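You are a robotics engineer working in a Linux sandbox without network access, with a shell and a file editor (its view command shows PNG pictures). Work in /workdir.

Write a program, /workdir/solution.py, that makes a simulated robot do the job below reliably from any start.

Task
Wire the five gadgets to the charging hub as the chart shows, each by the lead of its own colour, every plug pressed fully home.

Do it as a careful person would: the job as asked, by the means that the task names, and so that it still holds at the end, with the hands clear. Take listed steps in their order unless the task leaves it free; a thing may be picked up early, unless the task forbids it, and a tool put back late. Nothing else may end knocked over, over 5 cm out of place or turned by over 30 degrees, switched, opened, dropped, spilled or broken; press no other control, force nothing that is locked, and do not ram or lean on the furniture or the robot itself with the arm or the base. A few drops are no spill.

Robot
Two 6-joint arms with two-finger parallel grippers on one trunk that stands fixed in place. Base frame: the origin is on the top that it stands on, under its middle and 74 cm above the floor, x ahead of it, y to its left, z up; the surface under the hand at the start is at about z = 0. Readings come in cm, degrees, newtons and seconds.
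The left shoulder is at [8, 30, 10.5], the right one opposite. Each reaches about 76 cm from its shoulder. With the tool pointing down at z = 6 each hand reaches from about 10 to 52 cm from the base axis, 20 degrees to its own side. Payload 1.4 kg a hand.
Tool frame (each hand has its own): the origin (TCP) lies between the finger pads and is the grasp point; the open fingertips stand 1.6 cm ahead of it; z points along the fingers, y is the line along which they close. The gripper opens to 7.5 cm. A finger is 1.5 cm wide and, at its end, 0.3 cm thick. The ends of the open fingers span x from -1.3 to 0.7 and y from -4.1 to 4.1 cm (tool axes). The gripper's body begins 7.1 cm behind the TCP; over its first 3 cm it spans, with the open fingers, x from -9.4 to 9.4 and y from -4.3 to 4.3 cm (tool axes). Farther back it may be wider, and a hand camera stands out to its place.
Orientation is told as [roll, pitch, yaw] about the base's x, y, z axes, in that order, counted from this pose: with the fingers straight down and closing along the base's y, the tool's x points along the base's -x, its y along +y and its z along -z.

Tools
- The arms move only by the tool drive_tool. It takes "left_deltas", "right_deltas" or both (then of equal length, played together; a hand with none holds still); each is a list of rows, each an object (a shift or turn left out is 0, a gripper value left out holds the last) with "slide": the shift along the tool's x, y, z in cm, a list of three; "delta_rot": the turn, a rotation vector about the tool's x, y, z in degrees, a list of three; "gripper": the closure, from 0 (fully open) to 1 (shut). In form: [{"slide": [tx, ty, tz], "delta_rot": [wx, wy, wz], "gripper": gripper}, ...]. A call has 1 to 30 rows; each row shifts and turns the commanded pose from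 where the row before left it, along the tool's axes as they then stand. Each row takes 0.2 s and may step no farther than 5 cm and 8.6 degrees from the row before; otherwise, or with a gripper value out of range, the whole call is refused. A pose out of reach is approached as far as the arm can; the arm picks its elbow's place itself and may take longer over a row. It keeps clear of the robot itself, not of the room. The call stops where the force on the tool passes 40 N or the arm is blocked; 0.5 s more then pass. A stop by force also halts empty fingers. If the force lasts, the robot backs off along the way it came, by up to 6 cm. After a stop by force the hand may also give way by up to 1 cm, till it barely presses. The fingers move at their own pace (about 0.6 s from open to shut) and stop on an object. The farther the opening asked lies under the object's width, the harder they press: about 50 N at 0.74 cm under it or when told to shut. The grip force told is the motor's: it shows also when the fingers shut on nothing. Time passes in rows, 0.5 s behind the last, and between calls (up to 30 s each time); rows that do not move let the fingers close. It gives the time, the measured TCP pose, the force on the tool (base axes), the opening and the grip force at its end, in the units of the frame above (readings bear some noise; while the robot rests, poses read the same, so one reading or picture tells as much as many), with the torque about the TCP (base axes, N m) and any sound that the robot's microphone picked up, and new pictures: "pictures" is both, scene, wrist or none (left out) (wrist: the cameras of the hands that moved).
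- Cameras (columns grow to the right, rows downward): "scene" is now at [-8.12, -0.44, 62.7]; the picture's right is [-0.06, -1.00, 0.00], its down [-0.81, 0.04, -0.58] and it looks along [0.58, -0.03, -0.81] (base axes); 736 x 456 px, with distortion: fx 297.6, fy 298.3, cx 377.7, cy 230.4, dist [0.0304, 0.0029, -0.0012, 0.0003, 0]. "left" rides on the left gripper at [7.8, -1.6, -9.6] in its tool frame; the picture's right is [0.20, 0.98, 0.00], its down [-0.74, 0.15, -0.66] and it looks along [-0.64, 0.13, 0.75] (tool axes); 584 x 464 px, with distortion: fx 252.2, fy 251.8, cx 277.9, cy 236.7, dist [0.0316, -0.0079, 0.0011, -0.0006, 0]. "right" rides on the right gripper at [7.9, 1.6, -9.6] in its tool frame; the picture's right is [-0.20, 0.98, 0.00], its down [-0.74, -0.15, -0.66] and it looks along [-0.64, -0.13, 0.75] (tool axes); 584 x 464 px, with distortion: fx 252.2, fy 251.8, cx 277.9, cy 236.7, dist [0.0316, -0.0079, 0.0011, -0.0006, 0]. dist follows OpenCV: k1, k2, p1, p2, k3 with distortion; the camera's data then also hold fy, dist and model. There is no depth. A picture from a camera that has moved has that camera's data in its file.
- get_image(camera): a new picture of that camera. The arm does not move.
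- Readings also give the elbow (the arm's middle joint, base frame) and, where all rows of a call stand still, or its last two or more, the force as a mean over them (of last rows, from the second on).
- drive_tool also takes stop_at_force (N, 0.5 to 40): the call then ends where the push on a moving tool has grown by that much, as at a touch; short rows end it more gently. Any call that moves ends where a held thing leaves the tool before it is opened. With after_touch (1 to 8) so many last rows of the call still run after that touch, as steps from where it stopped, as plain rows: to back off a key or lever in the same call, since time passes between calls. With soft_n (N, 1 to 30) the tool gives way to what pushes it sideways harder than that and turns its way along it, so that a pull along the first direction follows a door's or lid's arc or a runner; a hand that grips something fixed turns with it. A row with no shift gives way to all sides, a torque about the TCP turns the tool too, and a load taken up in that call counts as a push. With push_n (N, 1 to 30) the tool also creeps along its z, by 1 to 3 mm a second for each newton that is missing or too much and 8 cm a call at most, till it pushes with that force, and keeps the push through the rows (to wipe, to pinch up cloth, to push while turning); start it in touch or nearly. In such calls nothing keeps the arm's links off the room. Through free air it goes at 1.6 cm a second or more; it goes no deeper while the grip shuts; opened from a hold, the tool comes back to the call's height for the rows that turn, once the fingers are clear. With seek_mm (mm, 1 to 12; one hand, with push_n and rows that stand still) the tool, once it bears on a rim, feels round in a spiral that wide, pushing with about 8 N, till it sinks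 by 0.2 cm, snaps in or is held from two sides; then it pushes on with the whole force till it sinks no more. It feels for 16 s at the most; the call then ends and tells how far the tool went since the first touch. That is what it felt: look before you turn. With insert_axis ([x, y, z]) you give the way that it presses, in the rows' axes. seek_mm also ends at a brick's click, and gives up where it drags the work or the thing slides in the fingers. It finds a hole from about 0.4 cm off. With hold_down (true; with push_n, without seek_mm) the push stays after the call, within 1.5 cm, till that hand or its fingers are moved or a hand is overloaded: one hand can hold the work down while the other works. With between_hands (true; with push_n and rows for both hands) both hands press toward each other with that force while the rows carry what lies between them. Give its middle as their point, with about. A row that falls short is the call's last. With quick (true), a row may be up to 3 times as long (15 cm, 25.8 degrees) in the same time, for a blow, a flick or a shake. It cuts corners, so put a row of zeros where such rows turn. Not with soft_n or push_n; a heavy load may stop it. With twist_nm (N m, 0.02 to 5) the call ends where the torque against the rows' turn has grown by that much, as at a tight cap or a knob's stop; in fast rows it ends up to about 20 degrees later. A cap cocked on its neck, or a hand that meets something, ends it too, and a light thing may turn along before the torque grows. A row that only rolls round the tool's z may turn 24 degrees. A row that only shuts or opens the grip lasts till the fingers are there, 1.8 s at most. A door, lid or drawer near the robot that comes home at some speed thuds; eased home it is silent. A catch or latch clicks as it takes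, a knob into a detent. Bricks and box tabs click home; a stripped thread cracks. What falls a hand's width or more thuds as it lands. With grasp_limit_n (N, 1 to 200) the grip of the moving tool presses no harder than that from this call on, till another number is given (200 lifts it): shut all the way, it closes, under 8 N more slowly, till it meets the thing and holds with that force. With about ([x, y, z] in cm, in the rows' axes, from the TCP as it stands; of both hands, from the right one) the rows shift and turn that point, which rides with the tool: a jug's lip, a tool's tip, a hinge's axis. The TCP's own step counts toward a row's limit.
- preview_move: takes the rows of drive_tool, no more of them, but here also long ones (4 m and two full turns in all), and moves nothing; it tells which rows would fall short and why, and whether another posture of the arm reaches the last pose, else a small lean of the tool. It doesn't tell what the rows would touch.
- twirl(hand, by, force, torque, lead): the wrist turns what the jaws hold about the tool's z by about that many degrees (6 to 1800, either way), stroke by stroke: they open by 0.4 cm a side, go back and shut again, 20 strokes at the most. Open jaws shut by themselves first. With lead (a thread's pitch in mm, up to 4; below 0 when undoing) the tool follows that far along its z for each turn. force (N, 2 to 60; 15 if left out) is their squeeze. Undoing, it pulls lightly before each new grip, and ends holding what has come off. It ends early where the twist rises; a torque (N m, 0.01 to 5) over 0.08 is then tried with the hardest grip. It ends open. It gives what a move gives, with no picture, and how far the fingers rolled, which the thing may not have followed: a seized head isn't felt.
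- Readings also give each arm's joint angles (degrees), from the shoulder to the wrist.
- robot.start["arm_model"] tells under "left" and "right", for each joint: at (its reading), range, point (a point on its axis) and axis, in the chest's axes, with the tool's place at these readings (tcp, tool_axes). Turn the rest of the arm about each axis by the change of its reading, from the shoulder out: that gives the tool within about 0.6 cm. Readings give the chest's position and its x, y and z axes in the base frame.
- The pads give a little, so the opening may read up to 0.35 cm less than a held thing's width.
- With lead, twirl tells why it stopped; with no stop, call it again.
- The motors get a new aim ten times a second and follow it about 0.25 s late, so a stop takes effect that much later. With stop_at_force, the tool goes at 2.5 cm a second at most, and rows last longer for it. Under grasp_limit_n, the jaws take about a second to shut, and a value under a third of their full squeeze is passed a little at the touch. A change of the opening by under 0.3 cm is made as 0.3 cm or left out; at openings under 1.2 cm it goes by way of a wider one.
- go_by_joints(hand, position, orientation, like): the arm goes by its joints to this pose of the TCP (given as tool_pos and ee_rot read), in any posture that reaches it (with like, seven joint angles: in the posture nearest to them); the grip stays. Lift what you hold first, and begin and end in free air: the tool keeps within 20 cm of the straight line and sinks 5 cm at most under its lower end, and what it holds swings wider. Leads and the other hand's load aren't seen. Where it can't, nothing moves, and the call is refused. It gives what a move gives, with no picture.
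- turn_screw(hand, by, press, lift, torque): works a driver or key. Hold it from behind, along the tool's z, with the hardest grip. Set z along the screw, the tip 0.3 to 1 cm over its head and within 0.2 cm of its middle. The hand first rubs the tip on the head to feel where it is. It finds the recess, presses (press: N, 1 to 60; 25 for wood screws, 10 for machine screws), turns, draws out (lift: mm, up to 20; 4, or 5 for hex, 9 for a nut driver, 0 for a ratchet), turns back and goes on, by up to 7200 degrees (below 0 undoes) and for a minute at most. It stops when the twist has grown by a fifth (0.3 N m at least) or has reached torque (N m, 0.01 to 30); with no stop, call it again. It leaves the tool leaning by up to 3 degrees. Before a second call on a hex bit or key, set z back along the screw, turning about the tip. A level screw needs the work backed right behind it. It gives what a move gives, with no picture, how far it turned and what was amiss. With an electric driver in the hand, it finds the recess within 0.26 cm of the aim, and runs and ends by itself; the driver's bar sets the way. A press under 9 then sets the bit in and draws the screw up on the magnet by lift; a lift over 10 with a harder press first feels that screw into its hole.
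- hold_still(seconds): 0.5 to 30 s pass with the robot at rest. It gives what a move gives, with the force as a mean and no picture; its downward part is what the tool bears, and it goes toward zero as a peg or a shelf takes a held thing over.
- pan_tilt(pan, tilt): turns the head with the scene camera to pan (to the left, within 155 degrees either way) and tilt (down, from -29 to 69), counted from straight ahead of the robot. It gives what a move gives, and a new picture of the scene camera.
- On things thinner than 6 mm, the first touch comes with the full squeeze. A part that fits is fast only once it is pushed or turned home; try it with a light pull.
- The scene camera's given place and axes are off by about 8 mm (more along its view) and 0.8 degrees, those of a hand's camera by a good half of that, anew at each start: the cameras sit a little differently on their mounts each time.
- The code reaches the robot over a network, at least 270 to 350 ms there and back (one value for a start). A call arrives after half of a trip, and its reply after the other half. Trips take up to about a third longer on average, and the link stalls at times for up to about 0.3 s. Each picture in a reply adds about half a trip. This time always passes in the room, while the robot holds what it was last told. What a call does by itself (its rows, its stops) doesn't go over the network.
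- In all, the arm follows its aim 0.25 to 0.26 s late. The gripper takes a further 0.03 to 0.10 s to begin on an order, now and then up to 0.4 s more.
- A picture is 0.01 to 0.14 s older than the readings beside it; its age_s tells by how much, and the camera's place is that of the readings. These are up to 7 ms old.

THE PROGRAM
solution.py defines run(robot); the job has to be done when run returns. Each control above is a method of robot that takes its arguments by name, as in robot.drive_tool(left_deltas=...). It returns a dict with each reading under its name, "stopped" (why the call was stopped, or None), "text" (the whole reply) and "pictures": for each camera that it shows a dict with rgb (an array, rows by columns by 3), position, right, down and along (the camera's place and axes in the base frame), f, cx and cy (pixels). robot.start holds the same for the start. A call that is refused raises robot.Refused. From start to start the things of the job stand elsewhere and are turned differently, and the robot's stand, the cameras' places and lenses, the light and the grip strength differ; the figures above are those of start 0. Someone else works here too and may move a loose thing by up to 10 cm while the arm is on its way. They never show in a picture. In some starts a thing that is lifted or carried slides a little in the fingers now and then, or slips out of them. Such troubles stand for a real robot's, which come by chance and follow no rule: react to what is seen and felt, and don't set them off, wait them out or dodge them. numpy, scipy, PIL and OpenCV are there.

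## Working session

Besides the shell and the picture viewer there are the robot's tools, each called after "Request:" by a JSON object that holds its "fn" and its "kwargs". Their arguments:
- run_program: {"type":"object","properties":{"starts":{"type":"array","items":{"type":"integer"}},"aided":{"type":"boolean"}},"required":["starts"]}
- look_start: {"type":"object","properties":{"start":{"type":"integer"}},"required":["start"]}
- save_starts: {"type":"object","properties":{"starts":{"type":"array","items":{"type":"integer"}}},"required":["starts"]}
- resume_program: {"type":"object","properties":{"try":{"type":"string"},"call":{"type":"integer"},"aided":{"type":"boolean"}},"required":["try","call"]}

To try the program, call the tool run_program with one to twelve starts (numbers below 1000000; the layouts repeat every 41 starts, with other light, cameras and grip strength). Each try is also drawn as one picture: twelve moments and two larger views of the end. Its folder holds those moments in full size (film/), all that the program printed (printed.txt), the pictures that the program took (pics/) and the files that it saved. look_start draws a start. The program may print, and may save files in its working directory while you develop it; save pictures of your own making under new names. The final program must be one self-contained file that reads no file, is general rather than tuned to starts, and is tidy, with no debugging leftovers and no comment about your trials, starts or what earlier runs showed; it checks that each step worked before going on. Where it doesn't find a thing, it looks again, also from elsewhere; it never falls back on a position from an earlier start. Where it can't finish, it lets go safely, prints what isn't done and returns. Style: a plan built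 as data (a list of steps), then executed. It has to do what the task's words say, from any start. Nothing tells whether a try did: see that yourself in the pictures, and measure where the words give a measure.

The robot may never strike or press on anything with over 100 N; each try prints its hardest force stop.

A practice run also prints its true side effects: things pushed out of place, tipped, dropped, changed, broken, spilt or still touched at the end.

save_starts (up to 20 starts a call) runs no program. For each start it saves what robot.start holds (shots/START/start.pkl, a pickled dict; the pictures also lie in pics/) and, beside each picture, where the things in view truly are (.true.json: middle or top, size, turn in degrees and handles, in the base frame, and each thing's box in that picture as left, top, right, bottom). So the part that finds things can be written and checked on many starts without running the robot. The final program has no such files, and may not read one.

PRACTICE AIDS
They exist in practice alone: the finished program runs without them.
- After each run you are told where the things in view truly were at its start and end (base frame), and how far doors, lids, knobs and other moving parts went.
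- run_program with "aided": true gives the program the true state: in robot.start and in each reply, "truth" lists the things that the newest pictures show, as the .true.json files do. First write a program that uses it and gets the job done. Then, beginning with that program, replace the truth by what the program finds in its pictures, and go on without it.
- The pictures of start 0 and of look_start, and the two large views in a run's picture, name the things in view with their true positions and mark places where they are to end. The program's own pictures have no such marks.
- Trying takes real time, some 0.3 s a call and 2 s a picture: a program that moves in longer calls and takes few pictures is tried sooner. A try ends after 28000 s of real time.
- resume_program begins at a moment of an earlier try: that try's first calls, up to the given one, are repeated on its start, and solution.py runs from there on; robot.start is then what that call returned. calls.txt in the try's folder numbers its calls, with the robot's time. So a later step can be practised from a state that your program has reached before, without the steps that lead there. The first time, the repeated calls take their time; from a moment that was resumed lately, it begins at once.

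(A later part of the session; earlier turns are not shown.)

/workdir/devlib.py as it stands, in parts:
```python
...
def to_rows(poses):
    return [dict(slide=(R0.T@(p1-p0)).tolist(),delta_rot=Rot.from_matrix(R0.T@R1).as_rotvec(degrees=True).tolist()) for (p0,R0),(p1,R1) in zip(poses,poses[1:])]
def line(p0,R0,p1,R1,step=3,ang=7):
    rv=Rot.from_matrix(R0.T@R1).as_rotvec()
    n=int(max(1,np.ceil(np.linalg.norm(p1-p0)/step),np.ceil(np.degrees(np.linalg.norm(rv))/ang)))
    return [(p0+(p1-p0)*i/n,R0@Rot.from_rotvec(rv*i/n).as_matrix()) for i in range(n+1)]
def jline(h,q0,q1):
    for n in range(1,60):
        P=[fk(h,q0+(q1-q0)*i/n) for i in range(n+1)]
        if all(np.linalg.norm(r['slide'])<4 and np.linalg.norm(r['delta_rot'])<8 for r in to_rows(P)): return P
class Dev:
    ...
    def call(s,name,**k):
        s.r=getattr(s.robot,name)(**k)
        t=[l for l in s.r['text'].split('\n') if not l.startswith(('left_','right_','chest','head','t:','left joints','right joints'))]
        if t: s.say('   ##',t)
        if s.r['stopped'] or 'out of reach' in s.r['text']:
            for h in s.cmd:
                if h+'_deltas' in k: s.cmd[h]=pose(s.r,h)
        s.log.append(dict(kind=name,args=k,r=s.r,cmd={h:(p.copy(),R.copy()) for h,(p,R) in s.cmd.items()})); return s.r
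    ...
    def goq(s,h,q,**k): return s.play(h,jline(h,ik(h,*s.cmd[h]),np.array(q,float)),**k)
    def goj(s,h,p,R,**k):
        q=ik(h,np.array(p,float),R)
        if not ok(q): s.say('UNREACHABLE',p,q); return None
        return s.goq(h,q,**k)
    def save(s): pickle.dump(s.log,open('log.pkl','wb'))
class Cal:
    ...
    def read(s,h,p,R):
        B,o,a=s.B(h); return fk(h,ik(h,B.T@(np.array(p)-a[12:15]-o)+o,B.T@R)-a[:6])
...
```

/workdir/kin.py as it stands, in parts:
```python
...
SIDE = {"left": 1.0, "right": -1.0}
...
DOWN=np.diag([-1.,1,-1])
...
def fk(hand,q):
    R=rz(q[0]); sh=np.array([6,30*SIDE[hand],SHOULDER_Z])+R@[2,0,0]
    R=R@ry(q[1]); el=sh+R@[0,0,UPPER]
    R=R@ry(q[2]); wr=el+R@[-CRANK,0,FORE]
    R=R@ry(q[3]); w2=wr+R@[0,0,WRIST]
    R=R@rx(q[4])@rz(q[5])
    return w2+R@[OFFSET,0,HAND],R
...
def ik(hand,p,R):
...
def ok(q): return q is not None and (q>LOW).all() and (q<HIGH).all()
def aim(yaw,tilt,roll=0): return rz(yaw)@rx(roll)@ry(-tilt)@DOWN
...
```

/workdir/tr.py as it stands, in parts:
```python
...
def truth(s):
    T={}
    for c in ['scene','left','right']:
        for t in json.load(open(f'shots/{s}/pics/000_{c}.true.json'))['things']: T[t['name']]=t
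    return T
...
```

```bash
cd /workdir && cat solution.py && cat geo.py && cat tr.py && cat mont.py && cat last.py && ls runs runs/*/ | head -100
```

```text
import sys; sys.path.insert(0,'/workdir')
from devlib import *
np.set_printoptions(suppress=True,linewidth=200)
def run(robot):
    d=Dev(robot); c=Cal(d); resume(d,'007_start0',23); h='left'; k=Creep(d,c,h)
    R=aim(0,40); sock=np.array([44.05,4.4+7.2,2.65]); tcp=sock-R@[-.2,0,1.0]-[2.55,0,0]+[0,.05,.25]
    tip=R.T@[3.2,0,-.45]
    for dy,dz in [(0,.25),(0,.45)]:
        t=tcp+[0,dy,dz]; d.say('TRIAL',dy,dz)
        k.to(t+[-2,0,0],R,4,learn=False)
        k.to(t+[-1.2,0,0],R); k.to(t+[-.8,0,0],R); k.to(t+[-.45,0,0],R); d.say('   truth',tru(d,'blue wide plug'))
        q0=ik(h,*c.read(h,t+[-.3,0,0],R)); fr=ik(h,*d.cmd[h])-ik(h,*pose(d.r,h))
        for F in (2,4,7,10,14,18,22,26,14,0):
            d.play(h,jline(h,ik(h,*d.cmd[h]),q0+fr+lead_for(h,q0,[F,0,0],tip)),extra=2,pictures='wrist' if F in(10,18,26,0) else 'none'); p,Rn=c.now(h)
            d.say('     pos F',F,np.round(p+Rn@tip-t-R@tip,2),tru(d,'blue wide plug') if F in(10,18,26,0) else '')
        for F in (-5,-10,-15):
            d.play(h,jline(h,ik(h,*d.cmd[h]),q0+lead_for(h,q0,[F,0,0],tip)),extra=2); p,Rn=c.now(h)
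            d.say('     pos F',F,np.round(p+Rn@tip-t-R@tip,2))
            if (p-t)[0]<-1: break
    d.save()
import pickle, numpy as np, cv2
from sfm import *
from mont import mont
def views(run):
    V,X=pickle.load(open(f'runs/{run}/sfm.pkl','rb')); x=pickle.load(open(f'runs/{run}/gauge.pkl','rb'))
    G=Rot.from_rotvec(x[:3],degrees=True).as_matrix(); un=lambda t:((t-x[3:6]-[40,0,0])/(1+x[6]/100))@G+[40,0,0]
    for v in V: v['Rt']=G.T@v['Rt']; v['tt']=un(v['tt'])
    return V,un(X)
def proj(v,P):
    Y=(P-v['tt'])@v['Rt']; n=Y[...,:2]/np.maximum(Y[...,2:],1e-3); p=v['p']; k1,k2,p1,p2,k3=p['dist']; x,y=n[...,0],n[...,1]; r=np.minimum(x*x+y*y,4); s=1+k1*r+k2*r*r
    return np.stack([p['f']*(x*s+2*p1*x*y+p2*(r+2*x*x))+p['cx'],p['fy']*(y*s+p1*(r+2*y*y)+2*p2*x*y)+p['cy']],-1)
def rect(v,o,a,b,ra,rb,res):
    A,B=np.meshgrid(np.arange(*ra,res*np.sign(ra[1]-ra[0])),np.arange(*rb,res*np.sign(rb[1]-rb[0])))
    uv=proj(v,np.array(o)+A[...,None]*a+B[...,None]*b).astype(np.float32)
    return cv2.remap(v['p']['rgb'][...,::-1],uv,None,cv2.INTER_CUBIC)
import json,glob,sys
def truth(s):
    T={}
    for c in ['scene','left','right']:
        for t in json.load(open(f'shots/{s}/pics/000_{c}.true.json'))['things']: T[t['name']]=t
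    return T
if __name__=='__main__':
    names={}
    for s in list(range(41))+[70]:
        if s==29: continue
        T=truth(s)
        for n,t in T.items():
            names.setdefault(n,[]).append((s,t))
    for n,l in names.items():
        print(n,len(l),{k:v for k,v in l[0][1].items() if k not in('name','box','corners')})
import sys, cv2, numpy as np
def mont(files, out, cols=2, scale=1.0, crop=None):
    ims=[]
    for f in files:
        im=cv2.imread(f) if isinstance(f,str) else f
        if crop: im=im[crop[1]:crop[3],crop[0]:crop[2]]
        if scale!=1: im=cv2.resize(im,None,fx=scale,fy=scale,interpolation=cv2.INTER_CUBIC if scale>1 else cv2.INTER_AREA)
        ims.append(im)
    h=max(i.shape[0] for i in ims); w=max(i.shape[1] for i in ims)
    rows=(len(ims)+cols-1)//cols
    M=np.zeros((rows*h,cols*w,3),np.uint8)
    for k,i in enumerate(ims):
        M[k//cols*h:k//cols*h+i.shape[0],k%cols*w:k%cols*w+i.shape[1]]=i
    cv2.imwrite(out,M)
import sys,glob,pickle
from mont import *
def pics(run):
    L=pickle.load(open(f'{run}/log.pkl','rb'))
    return [(i,c,np.ascontiguousarray(p['rgb'][...,::-1])) for i,l in enumerate(L) for c,p in l['r'].get('pictures',{}).items() if i>0]
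def zoom(c,im):
    if c=='scene': return cv2.resize(im[120:320,200:500],(540,360),interpolation=cv2.INTER_CUBIC)
    return cv2.resize(im[110:290,145:415][::-1,::-1],(540,360),interpolation=cv2.INTER_CUBIC)
if __name__=='__main__':
    run=sorted(glob.glob('runs/*'))[-1]; I=pics(run); print([(i,c) for i,c,_ in I])
    mont([zoom(c,im) for i,c,im in I][-9:],'v/a.png',3)
runs:
004_start0
005_start0
005_start21
005_start3
006_start0
006_start21
006_start6
007_start0
008_start0
009_start0

runs/004_start0/:
calls.txt
film
film.png
pics
printed.txt
solution.py

runs/005_start0/:
calls.txt
film
film.png
log.pkl
pics
printed.txt
solution.py

runs/005_start21/:
calls.txt
film
film.png
log.pkl
pics
printed.txt
solution.py

runs/005_start3/:
calls.txt
film
film.png
log.pkl
pics
printed.txt
solution.py

runs/006_start0/:
calls.txt
film
film.png
gauge.pkl
log.pkl
log.txt
pics
printed.txt
sfm.pkl
solution.py

runs/006_start21/:
calls.txt
film
film.png
gauge.pkl
log.pkl
log.txt
pics
printed.txt
sfm.pkl
solution.py

runs/006_start6/:
calls.txt
film
film.png
log.pkl
log.txt
pics
printed.txt
solution.py

runs/007_start0/:
calls.txt
film
film.png
log.pkl
log.txt
pics
printed.txt
solution.py

runs/008_start0/:
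calls.txt
film
film.png
log.pkl
log.txt
pics
printed.txt
solution.py
```

View /workdir/start0/pics/000_scene.png

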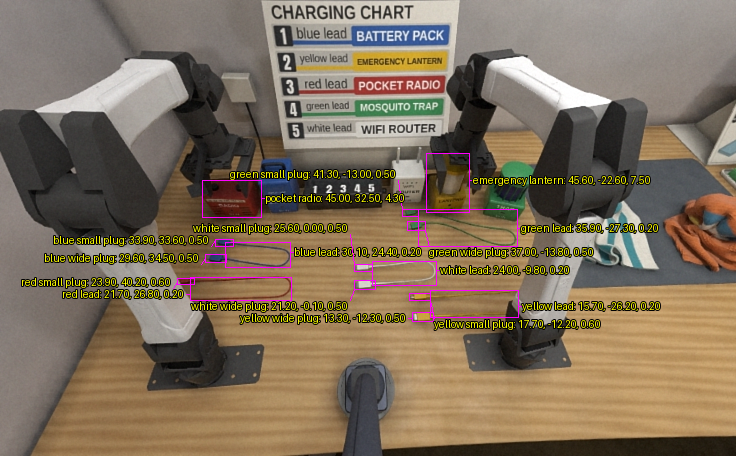

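```bash
cd /workdir && python3 - <<'E'
from tr import truth
import numpy as np
T=truth(0)
for n,t in T.items(): print(n,{k:v for k,v in t.items() if k not in('name','box','corners')})
E
ls runs/006_start0/pics | head -40
```

```text
red lead {'centre': [21.7, 26.8, 0.2], 'top_z': 0.6}
red small plug {'centre': [23.9, 40.2, 0.6], 'size': [1.2, 1.1, 4.6], 'yaw': 0.0, 'tilt': 90, 'foot_top_z': [0.0, 1.1]}
blue lead {'centre': [30.1, 24.4, 0.2], 'top_z': 0.5}
blue wide plug {'centre': [29.6, 34.5, 0.5], 'size': [1.8, 1.0, 4.5], 'yaw': -10.0, 'tilt': 90, 'foot_top_z': [0.0, 1.0]}
blue small plug {'centre': [33.9, 33.6, 0.5], 'size': [1.4, 0.9, 4.2], 'yaw': -10.0, 'tilt': 90, 'foot_top_z': [0.0, 0.9]}
white lead {'centre': [24.0, -9.8, 0.2], 'top_z': 0.5}
white wide plug {'centre': [21.2, -0.1, 0.5], 'size': [1.8, 1.0, 4.5], 'yaw': 4.0, 'tilt': 90, 'foot_top_z': [0.0, 1.0]}
white small plug {'centre': [25.6, 0.0, 0.5], 'size': [1.4, 0.9, 4.2], 'yaw': 4.0, 'tilt': 90, 'foot_top_z': [0.0, 0.9]}
yellow lead {'centre': [15.7, -26.2, 0.2], 'top_z': 0.6}
yellow wide plug {'centre': [13.3, -12.3, 0.5], 'size': [1.8, 1.0, 4.5], 'yaw': 1.0, 'tilt': 90, 'foot_top_z': [0.0, 1.0]}
yellow small plug {'centre': [17.7, -12.2, 0.6], 'size': [1.2, 1.1, 4.6], 'yaw': 1.0, 'tilt': 90, 'foot_top_z': [0.0, 1.1]}
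green lead {'centre': [35.9, -27.3, 0.2], 'top_z': 0.5}
green wide plug {'centre': [37.0, -13.8, 0.5], 'size': [1.8, 1.0, 4.5], 'yaw': 12.0, 'tilt': 90, 'foot_top_z': [0.0, 1.0]}
green small plug {'centre': [41.3, -13.0, 0.5], 'size': [1.4, 0.9, 4.2], 'yaw': 12.0, 'tilt': 90, 'foot_top_z': [0.0, 0.9]}
emergency lantern {'centre': [45.6, -22.6, 7.5], 'size': [8.2, 8.2, 15.0], 'yaw': -85.0, 'tilt': 0, 'foot_top_z': [0.0, 15.0]}
pocket radio {'centre': [45.0, 32.5, 4.3], 'size': [11.0, 6.0, 8.5], 'yaw': -94.0, 'tilt': 0, 'foot_top_z': [0.0, 8.5]}
000_left.json
000_left.png
000_right.json
000_right.png
000_scene.json
000_scene.png
006_scene.json
006_scene.png
007_scene.json
007_scene.png
009_left.json
009_left.png
010_left.json
010_left.png
011_left.json
011_left.png
013_left.json
013_left.png
014_left.json
014_left.png
015_left.json
015_left.png
016_left.json
016_left.png
018_left.json
018_left.png
019_left.json
019_left.png
020_left.json
020_left.png
022_left.json
022_left.png
023_left.json
023_left.png
025_left.json
025_left.png
030_right.json
030_right.png
031_right.json
031_right.png
```

```bash
cd /workdir && cat sfm.py && cat cal0.py && cat runs/006_start0/solution.py && python3 -c "
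from kin import *
print(fk('left',np.array([0,-70,130,60,0,0.])))"
```

```text
import pickle, numpy as np, cv2, sys, itertools
from devlib import *
from scipy.optimize import least_squares
from scipy.sparse import lil_matrix
np.set_printoptions(precision=2,suppress=True,linewidth=170)
def Kof(p): return np.array([[p['f'],0,p['cx']],[0,p['fy'],p['cy']],[0,0,1]])
def Rof(p):
    R=np.array([p['right'],p['down'],p['along']]).T; u,_,v=np.linalg.svd(R); return u@v
def load(run):
    L=pickle.load(open(f'runs/{run}/log.pkl','rb'))
    return [dict(i=i,c=c,p=p,r=l['r']) for i,l in enumerate(L) for c,p in l['r'].get('pictures',{}).items()]
def sfm(run,last=37):
    V=[v for v in load(run) if v['i']<=last and not (v['c']=='scene' and v['i']==0)]
    masks={}
    for c in('left','right'):
        S=np.array([v['p']['rgb'].max(2) for v in V if v['c']==c]); m=(np.percentile(S,80,axis=0)<100).astype(np.uint8)
        masks[c]=1-cv2.dilate(m,np.ones((9,9)))
    sift=cv2.SIFT_create(contrastThreshold=0.02)
    for v in V:
        g=cv2.resize(cv2.cvtColor(v['p']['rgb'],cv2.COLOR_RGB2GRAY),None,fx=2,fy=2,interpolation=cv2.INTER_CUBIC)
        m=None if v['c']=='scene' else cv2.resize(masks[v['c']],None,fx=2,fy=2)
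        k,v['d']=sift.detectAndCompute(g,m)
        uv=(np.array([x.pt for x in k])-0.25+0.5)/2-0.5
        v['n']=cv2.undistortPoints(uv[:,None],Kof(v['p']),np.array(v['p']['dist']))[:,0]
        v['R']=Rof(v['p']); v['t']=np.array(v['p']['position'])
    par={}
    def find(a):
        while par.setdefault(a,a)!=a: a=par[a]
        return a
    bf=cv2.BFMatcher()
    for a,b in itertools.combinations(range(len(V)),2):
        M=[m for m,n in bf.knnMatch(V[a]['d'],V[b]['d'],k=2) if m.distance<.72*n.distance]
        if len(M)<12: continue
        A=V[a]['n'][[m.queryIdx for m in M]];B=V[b]['n'][[m.trainIdx for m in M]]
        ra=np.c_[A,np.ones(len(A))]@V[a]['R'].T; rb=np.c_[B,np.ones(len(A))]@V[b]['R'].T
        nn=np.cross(ra,V[b]['t']-V[a]['t']); e=abs((nn*rb).sum(1))/np.linalg.norm(nn,axis=1)/np.linalg.norm(rb,axis=1)
        ok_=np.where(e<.2)[0]
        if len(ok_)<12: continue
        E,inl=cv2.findEssentialMat(A[ok_],B[ok_],np.eye(3),cv2.RANSAC,.999,.8/252)
        if inl is None or inl.sum()<12: continue
        for j in ok_[inl[:,0]>0]: par[find((a,M[j].queryIdx))]=find((b,M[j].trainIdx))
    T={}
    for k in list(par): T.setdefault(find(k),[]).append(k)
    T=[t for t in T.values() if len(t)>=3 and len({a for a,_ in t})==len(t)]
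    X=[];obs=[]
    for t in T:
        A=np.zeros((3,3));b=np.zeros(3)
        for a,k in t:
            d=V[a]['R']@np.r_[V[a]['n'][k],1]; d/=np.linalg.norm(d); P=np.eye(3)-np.outer(d,d); A+=P; b+=P@V[a]['t']
        if np.linalg.eigvalsh(A)[0]<.01: continue
        x=np.linalg.solve(A,b)
        if not(10<x[0]<85 and abs(x[1])<60 and -8<x[2]<45): continue
        if any((V[a]['R'].T@(x-V[a]['t']))[2]<3 for a,k in t): continue
        obs+=[(a,len(X),*V[a]['n'][k]) for a,k in t]; X.append(x)
    X=np.array(X);obs=np.array(obs); n=len(V)
    R0=np.array([v['R'] for v in V]);t0=np.array([v['t'] for v in V])
    C=np.zeros((n,6))
    for rnd,(thr,sc) in enumerate([(1e9,8),(8,2),(3,.7),(1.2,.4)]):
      for it in range(12):
        ci=obs[:,0].astype(int);pi=obs[:,1].astype(int)
        R=Rot.from_rotvec(C[:,:3]).as_matrix()@R0; d=X[pi]-(t0+C[:,3:])[ci]
        Y=np.einsum('nji,nj->ni',R[ci],d); r=(Y[:,:2]/Y[:,2:]-obs[:,2:])*252; e=np.linalg.norm(r,axis=1)
        w=1/(1+(e/sc)**2)*(e<thr)*(Y[:,2]>2)/.3**2
        Jy=np.zeros((len(r),2,3));Jy[:,0,0]=Jy[:,1,1]=1/Y[:,2];Jy[:,:,2]=-Y[:,:2]/Y[:,2:]**2;Jy*=252
        Jx=np.einsum('nab,ncb->nac',Jy,R[ci]); Jc=np.concatenate([np.cross(Jx,d[:,None,:]),-Jx],2)
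        pw=np.array([[1/np.radians(.8 if v['c']=='scene' else 3)**2]*3+[1/.8**2]*3 for v in V])
        U=np.zeros((n,6,6));np.add.at(U,ci,np.einsum('n,nai,naj->nij',w,Jc,Jc));gc=pw*C;np.add.at(gc,ci,np.einsum('n,nai,na->ni',w,Jc,r))
        Vv=np.tile(np.eye(3)*.05,(len(X),1,1));np.add.at(Vv,pi,np.einsum('n,nai,naj->nij',w,Jx,Jx));gx=np.zeros((len(X),3));np.add.at(gx,pi,np.einsum('n,nai,na->ni',w,Jx,r))
        W=np.zeros((len(X),n,6,3));W[pi,ci]=np.einsum('n,nai,naj->nij',w,Jc,Jx);W=W.reshape(len(X),n*6,3);Vi=np.linalg.inv(Vv)
        WV=W@Vi
        S=np.diag(pw.ravel())-WV.transpose(1,0,2).reshape(n*6,-1)@W.transpose(1,0,2).reshape(n*6,-1).T
        for k in range(n): S[6*k:6*k+6,6*k:6*k+6]+=U[k]
        dc=-np.linalg.solve(S,gc.ravel()-np.einsum('pij,pj->i',WV,gx))
        X=X-np.einsum('pij,pj->pi',Vi,gx+np.einsum('pij,i->pj',W,dc))
        C[:,:3]=(Rot.from_rotvec(dc.reshape(n,6)[:,:3])*Rot.from_rotvec(C[:,:3])).as_rotvec();C[:,3:]+=dc.reshape(n,6)[:,3:]
    print(run,'pts',len(X),'obs',len(obs),'inl',(e<1.2).sum(),'med',np.median(e))
    R=Rot.from_rotvec(C[:,:3]).as_matrix()@R0
    for k,v in enumerate(V):
        v['Rt']=R[k];v['tt']=t0[k]+C[k,3:];v['nin']=((ci==k)&(e<1.2)).sum(); del v['d'],v['n']
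    good=np.bincount(pi,e<1.2,len(X))>=4
    return V,X[good]
if __name__=='__main__':
  for run in sys.argv[1:]:
    V,X=sfm(run); pickle.dump((V,X),open(f'runs/{run}/sfm.pkl','wb'))
    for v in V:
        dR=v['Rt']@v['R'].T
        if v['c']=='scene': print(v['i'],'scene',v['nin'],Rot.from_matrix(dR).as_rotvec(degrees=True),v['tt']-v['t']); continue
        p,R=pose(v['r'],v['c']); pt=v['tt']+dR@(p-v['t'])
        print(v['i'],v['c'][0],v['nin'],'rot',Rot.from_matrix(dR).as_rotvec(degrees=True).round(1),'tool',Rot.from_matrix(R.T@dR@R).as_rotvec(degrees=True).round(1),'dTCP',pt-p,joints(v['c'],v['r'][v['c']+'_joint angles']).round(0))
from geo import *
V,X=views('006_start0')
G=ry(-0.9); un=lambda t:G@(t-[40,0,-.87])+[39.1,0,0]
cal={}
for h in('left','right'):
    W=[v for v in V if v['c']==h and v['nin']>40]
    S=np.array([v['p']['rgb'].max(2) for v in W]); m=np.percentile(S,75,axis=0)<95
    tips=[]
    for c0,c1 in((170,270),(320,400)):
        ys,xs=np.nonzero(m[150:260,c0:c1]); y=ys.min(); tips.append((xs[ys<=y+1].mean()+c0,y+150))
    for v in W:
        v['q']=ik(h,*pose(v['r'],h)); p,R=fk(h,v['q']); v['cR']=R.T@v['R']; v['ct']=R.T@(v['t']-p)
    cR=Rot.from_matrix([v['cR'] for v in W]).mean().as_matrix(); ct=np.mean([v['ct'] for v in W],0)
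    def pred(a,v):
        p,R=fk(h,v['q']+a[:6]); B=Rot.from_rotvec([a[15],a[16],0],degrees=True).as_matrix()
        Rc=B@R@Rot.from_rotvec(a[6:9],degrees=True).as_matrix()@cR; tc=B@(p+R@(ct+a[9:12])-[6,30*SIDE[h],0])+[6,30*SIDE[h],0]+a[12:15]
        return np.r_[Rot.from_matrix(G@v['Rt']@Rc.T).as_rotvec(degrees=True),un(v['tt'])-tc]
    def ft(a):
        v=dict(p=W[0]['p'],tt=ct+a[9:12],Rt=Rot.from_rotvec(a[6:9],degrees=True).as_matrix()@cR)
        return (proj(v,np.array([[.55,-3.85,1.6],[.55,3.85,1.6]]))-tips).ravel()
    sig=np.r_[[3]*6+[.3]*3+[.3]*3+[1]*3+[.5]*2]
    s=least_squares(lambda x:np.r_[np.ravel([pred(x,v)/([.2]*3+[.1]*3) for v in W]),x/sig,ft(x)],np.zeros(17),loss='soft_l1')
    print(h,tips,s.x,np.std([pred(s.x,v) for v in W],0),ft(s.x)); cal[h]=(s.x,cR,ct)
    print(cR.T.round(4).tolist(),ct.round(3))
pickle.dump(cal,open('cal0.pkl','wb'))
import sys; sys.path.insert(0,'/workdir')
from devlib import *
def run(robot):
    d=Dev(robot)
    for h,s in(('left',1),('right',-1)):
        d.goj(h,[30,30*s,24],aim(0,30))
        d.goq(h,[0,-70,130,60,0,0])
    d.call('pan_tilt',pan=0,tilt=55); d.call('pan_tilt',pan=0,tilt=25)
    for h,s in(('left',1),('right',-1)):
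        d.goj(h,[30,30*s,14],aim(0,35))
        for p,y,t in [([37,30,7],0,42),([37,32,4],-12,42),([38,20,4],0,42),([37,12,9],15,35),([39,4,4],0,42),([38,-4,6],10,42),([38,-12,4],0,42),([30,0,14],-25,20),([32,8,18],0,45),([33,18,20],-30,20),([25,15,10],20,25),([28,5,8],60,35),([28,15,8],-60,35),([33,25,26],-20,25),([30,10,28],0,10)]:
            if y*s<-50 and h=='right' or y*s>50 and h=='left' or True:
                d.goj(h,[p[0],p[1]*s,p[2]],aim(y*s,t),pictures='wrist')
        d.goj(h,[30,30*s,14],aim(0,35))
        d.goq(h,[0,-70,130,60,0,0])
    d.goj('left',[30,12,8],aim(0,42))
    d.goj('right',[27,-8,17],aim(90,45),pictures='wrist')
    d.goj('right',[27,-6,10],aim(90,45),pictures='wrist')
    d.go('left',*d.cmd['left'],g=0.8,extra=3); d.call('get_image',camera='right'); d.call('get_image',camera='left')
    d.save()
(array([19.99434689, 30.        , 21.16497243]), array([[-0.5      ,  0.       ,  0.8660254],
       [ 0.       ,  1.       ,  0.       ],
       [-0.8660254,  0.       , -0.5      ]]))
```

View /workdir/runs/006_start6/pics/006_scene.png

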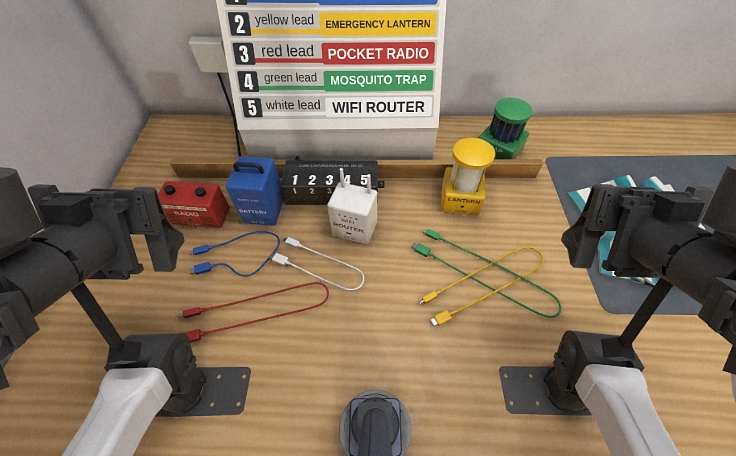

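```bash
cd /workdir && cat > solution.py <<'E'
import sys; sys.path.insert(0,'/workdir')
from devlib import *
PARK=np.array([0,-60,75,35,0,0.])
TOUR=[(24,24,24,-10,30),(36,20,22,-25,20),(40,4,24,10,25),(30,0,22,35,35),(24,-2,9,15,40),(24,14,8,-45,35),(24,18,12,40,12),(24,10,7,0,42),(32,10,30,-20,45),(34,26,21,25,35)]
def both(d,Ps):
    rw={h:to_rows(P) for h,P in Ps.items()}; n=max(map(len,rw.values()))
    for h in rw: rw[h]+= [{}]*(n-len(rw[h])); d.cmd[h]=Ps[h][-1]
    for i in range(0,n,30): d.call('drive_tool',**{h+'_deltas':rw[h][i:i+30] for h in rw})
def run(robot):
    d=Dev(robot); pan=d.r['head pan, tilt'][0]
    Ps={}
    for h in SIDE:
        p,R=d.cmd[h]; p1=p+[-1,0,9]; P=line(p,R,p1,aim(0,14)); Ps[h]=P+jline(h,ik(h,*P[-1]),PARK)[1:]
    both(d,Ps)
    d.call('pan_tilt',pan=pan,tilt=30); d.call('pan_tilt',pan=pan+22,tilt=57); d.call('pan_tilt',pan=pan-22,tilt=57); d.call('pan_tilt',pan=pan,tilt=55)
    for h,s in SIDE.items():
        for x,y,z,yaw,t in TOUR:
            b=.4*np.degrees(np.arctan2(72*np.tan(np.radians(pan))-y*s,64-x))
            d.goj(h,[x,y*s,z],aim(yaw*s+b,t),pictures='wrist')
        d.goq(h,PARK)
    d.save()
E
python3 - <<'E'
from solution import *
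np.set_printoptions(precision=0,suppress=True)
for pan in(-10,35):
  for h,s in SIDE.items():
    q0=PARK
    for x,y,z,yaw,t in TOUR:
        b=.4*np.degrees(np.arctan2(72*np.tan(np.radians(pan))-y*s,64-x)); q=ik(h,np.array([x,y*s,z]),aim(yaw*s+b,t))
        P=np.array([p for p,R in jline(h,q0,q)]); 
        if pan==35 and h=='right' or not ok(q): print(pan,h,q,ok(q),len(P),P.min(0),P.max(0))
        q0=q
P=line(np.array([39,30,12.5]),DOWN,np.array([38,30,21.5]),aim(0,14)); print([ok(ik('left',*p)) for p in P]); print(np.array([p for p,R in jline('left',ik('left',*P[-1]),PARK)])[::3])
E
```

```text
Traceback (most recent call last):
  File "<stdin>", line 8, in <module>
  File "/workdir/devlib.py", line 13, in jline
    P=[fk(h,q0+(q1-q0)*i/n) for i in range(n+1)]
                ~~^~~
TypeError: unsupported operand type(s) for -: 'NoneType' and 'float'
```

```bash
cd /workdir && sed -i 's/(40,4,24,10,25)/(38,8,22,10,25)/; s/(30,0,22,35,35)/(29,4,20,30,35)/' solution.py && python3 - <<'E'
from solution import *
np.set_printoptions(precision=0,suppress=True)
for pan in(-10,35):
  for h,s in SIDE.items():
    q0=PARK
    for x,y,z,yaw,t in TOUR:
        b=.4*np.degrees(np.arctan2(72*np.tan(np.radians(pan))-y*s,64-x)); q=ik(h,np.array([x,y*s,z]),aim(yaw*s+b,t))
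        if not ok(q): print('bad',pan,h,x,y,z,q); continue
        P=np.array([p for p,R in jline(h,q0,q)]); 
        if pan==35 and h=='right': print(pan,h,q,ok(q),len(P),P.min(0),P.max(0))
        q0=q
P=line(np.array([39,30,12.5]),DOWN,np.array([38,30,21.5]),aim(0,14)); print([ok(ik('left',*p)) for p in P]); print(np.array([p for p,R in jline('left',ik('left',*P[-1]),PARK)])[::3])
E
```

```text
bad -10 right 38 8 22 [38. 23. 55. 87. 19. 49.]
bad -10 right 29 4 20 [58. 20. 64. 98. 35. 95.]
bad 35 left 38 8 22 [-39.  29.  44.  98. -24. -70.]
bad 35 left 29 4 20 [ -58.   28.   53.  111.  -33. -113.]
bad 35 left 24 -2 9 [ -72.   29.   79.   86.  -38. -113.]
35 right [ 14. -28. 100.  80. -10. -19.] True 16 [  7. -30.  24.] [ 26. -24.  61.]
35 right [ 17.   6.  76.  82. -11. -34.] True 5 [ 24. -24.  22.] [ 36. -20.  24.]
35 right [36. 17. 63. 76.  8. 18.] True 6 [ 36. -20.  22.] [38. -8. 22.]
35 right [57.  7. 82. 74. 31. 60.] True 5 [29. -8. 20.] [38. -4. 22.]
35 right [ 71.   9. 107.  46.  36.  60.] True 5 [24. -4.  9.] [29.  2. 20.]
35 right [ 34. -26. 138.  38. -19. -30.] True 11 [ 24. -14.   8.] [25.  2.  9.]
35 right [ 32. -13. 116.  69.   9.  48.] True 13 [ 23. -18.   8.] [ 24. -14.  12.]
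35 right [ 58. -24. 142.  25.  23.  28.] True 8 [ 24. -18.   7.] [ 25. -10.  12.]
35 right [35. -9. 80. 64. -7. -7.] True 8 [ 24. -10.   7.] [32. -8. 30.]
35 right [ 10. -17. 104.  59.   4.   6.] True 7 [ 32. -26.  21.] [ 34. -10.  30.]
[np.True_, np.True_, np.True_, np.True_, np.True_]
[[38. 30. 21.]
 [38. 30. 28.]
 [37. 30. 36.]
 [33. 30. 44.]
 [27. 30. 51.]
 [18. 30. 57.]
 [ 7. 30. 61.]]
```

```bash
cd /workdir && python3 - <<'E'
s=open('solution.py').read()
import re
s=re.sub(r'TOUR=.*\n','TOUR=[(0,24,26,0,30),(-25,32,22,35,28),(0,38,21,0,20),(20,33,22,-35,28),(10,25,20,-15,35),(20,21,9,-50,40),(0,21,7,0,44),(0,20,12,0,10),(-25,21,9,50,40),(-12,28,21,-15,35),(8,30,31,15,48)]\ndef tour(h,pan):\n    phi=np.clip(np.degrees(np.arctan2(52*np.tan(np.radians(pan))+5-30*SIDE[h],38)),-45,45)\n    return [(np.array([6,30*SIDE[h],z])+rz(phi+a)@[r,0,0],aim(phi+a+y,t)) for a,r,z,y,t in TOUR]\n',s)
s=s[:s.index("        for x,y,z,yaw,t in TOUR:")]+"        for p,R in tour(h,pan): d.goj(h,p,R,pictures='wrist')\n        d.goq(h,PARK)\n    d.save()\n"
open('solution.py','w').write(s)
E
python3 - <<'E'
from solution import *
np.set_printoptions(precision=0,suppress=True)
for pan in(-10,):
  for h in ['left']:
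    q0=PARK
    for p,R in tour(h,pan):
        q=ik(h,p,R); P=np.array([p for p,R in jline(h,q0,q)]); print(h,q,ok(q),len(P),P.min(0),P.max(0)); q0=q
E
```

```text
left [-42. -17.  89.  78.  -0.  -0.] True 16 [ 7. 14. 26.] [27. 30. 61.]
left [-71.   1.  83.  74. -17. -36.] True 6 [19.  1. 22.] [24. 14. 26.]
left [-42.  19.  62.  79.   0.  -0.] True 6 [19.  1. 21.] [34.  5. 22.]
left [-18.   3.  81.  74.  17.  36.] True 5 [34.  5. 21.] [37. 18. 22.]
left [-27. -24. 110.  61.  11.  16.] True 4 [27. 17. 20.] [37. 18. 22.]
left [ -3. -27. 136.  54.  37.  63.] True 5 [25. 17.  9.] [27. 22. 20.]
left [-42. -48. 154.  31.  -0.  -0.] True 7 [22. 16.  7.] [25. 22.  9.]
left [-42. -15. 118.  67.  -0.  -0.] True 6 [21. 16.  7.] [22. 17. 12.]
left [-86. -27. 136.  54. -37. -63.] True 8 [14. 11.  9.] [21. 17. 12.]
left [-50. -17. 103.  60.  11.  16.] True 9 [14.  7.  9.] [22. 11. 21.]
left [-41. -15.  84.  66. -16. -15.] True 8 [22.  7. 21.] [31. 13. 31.]
```

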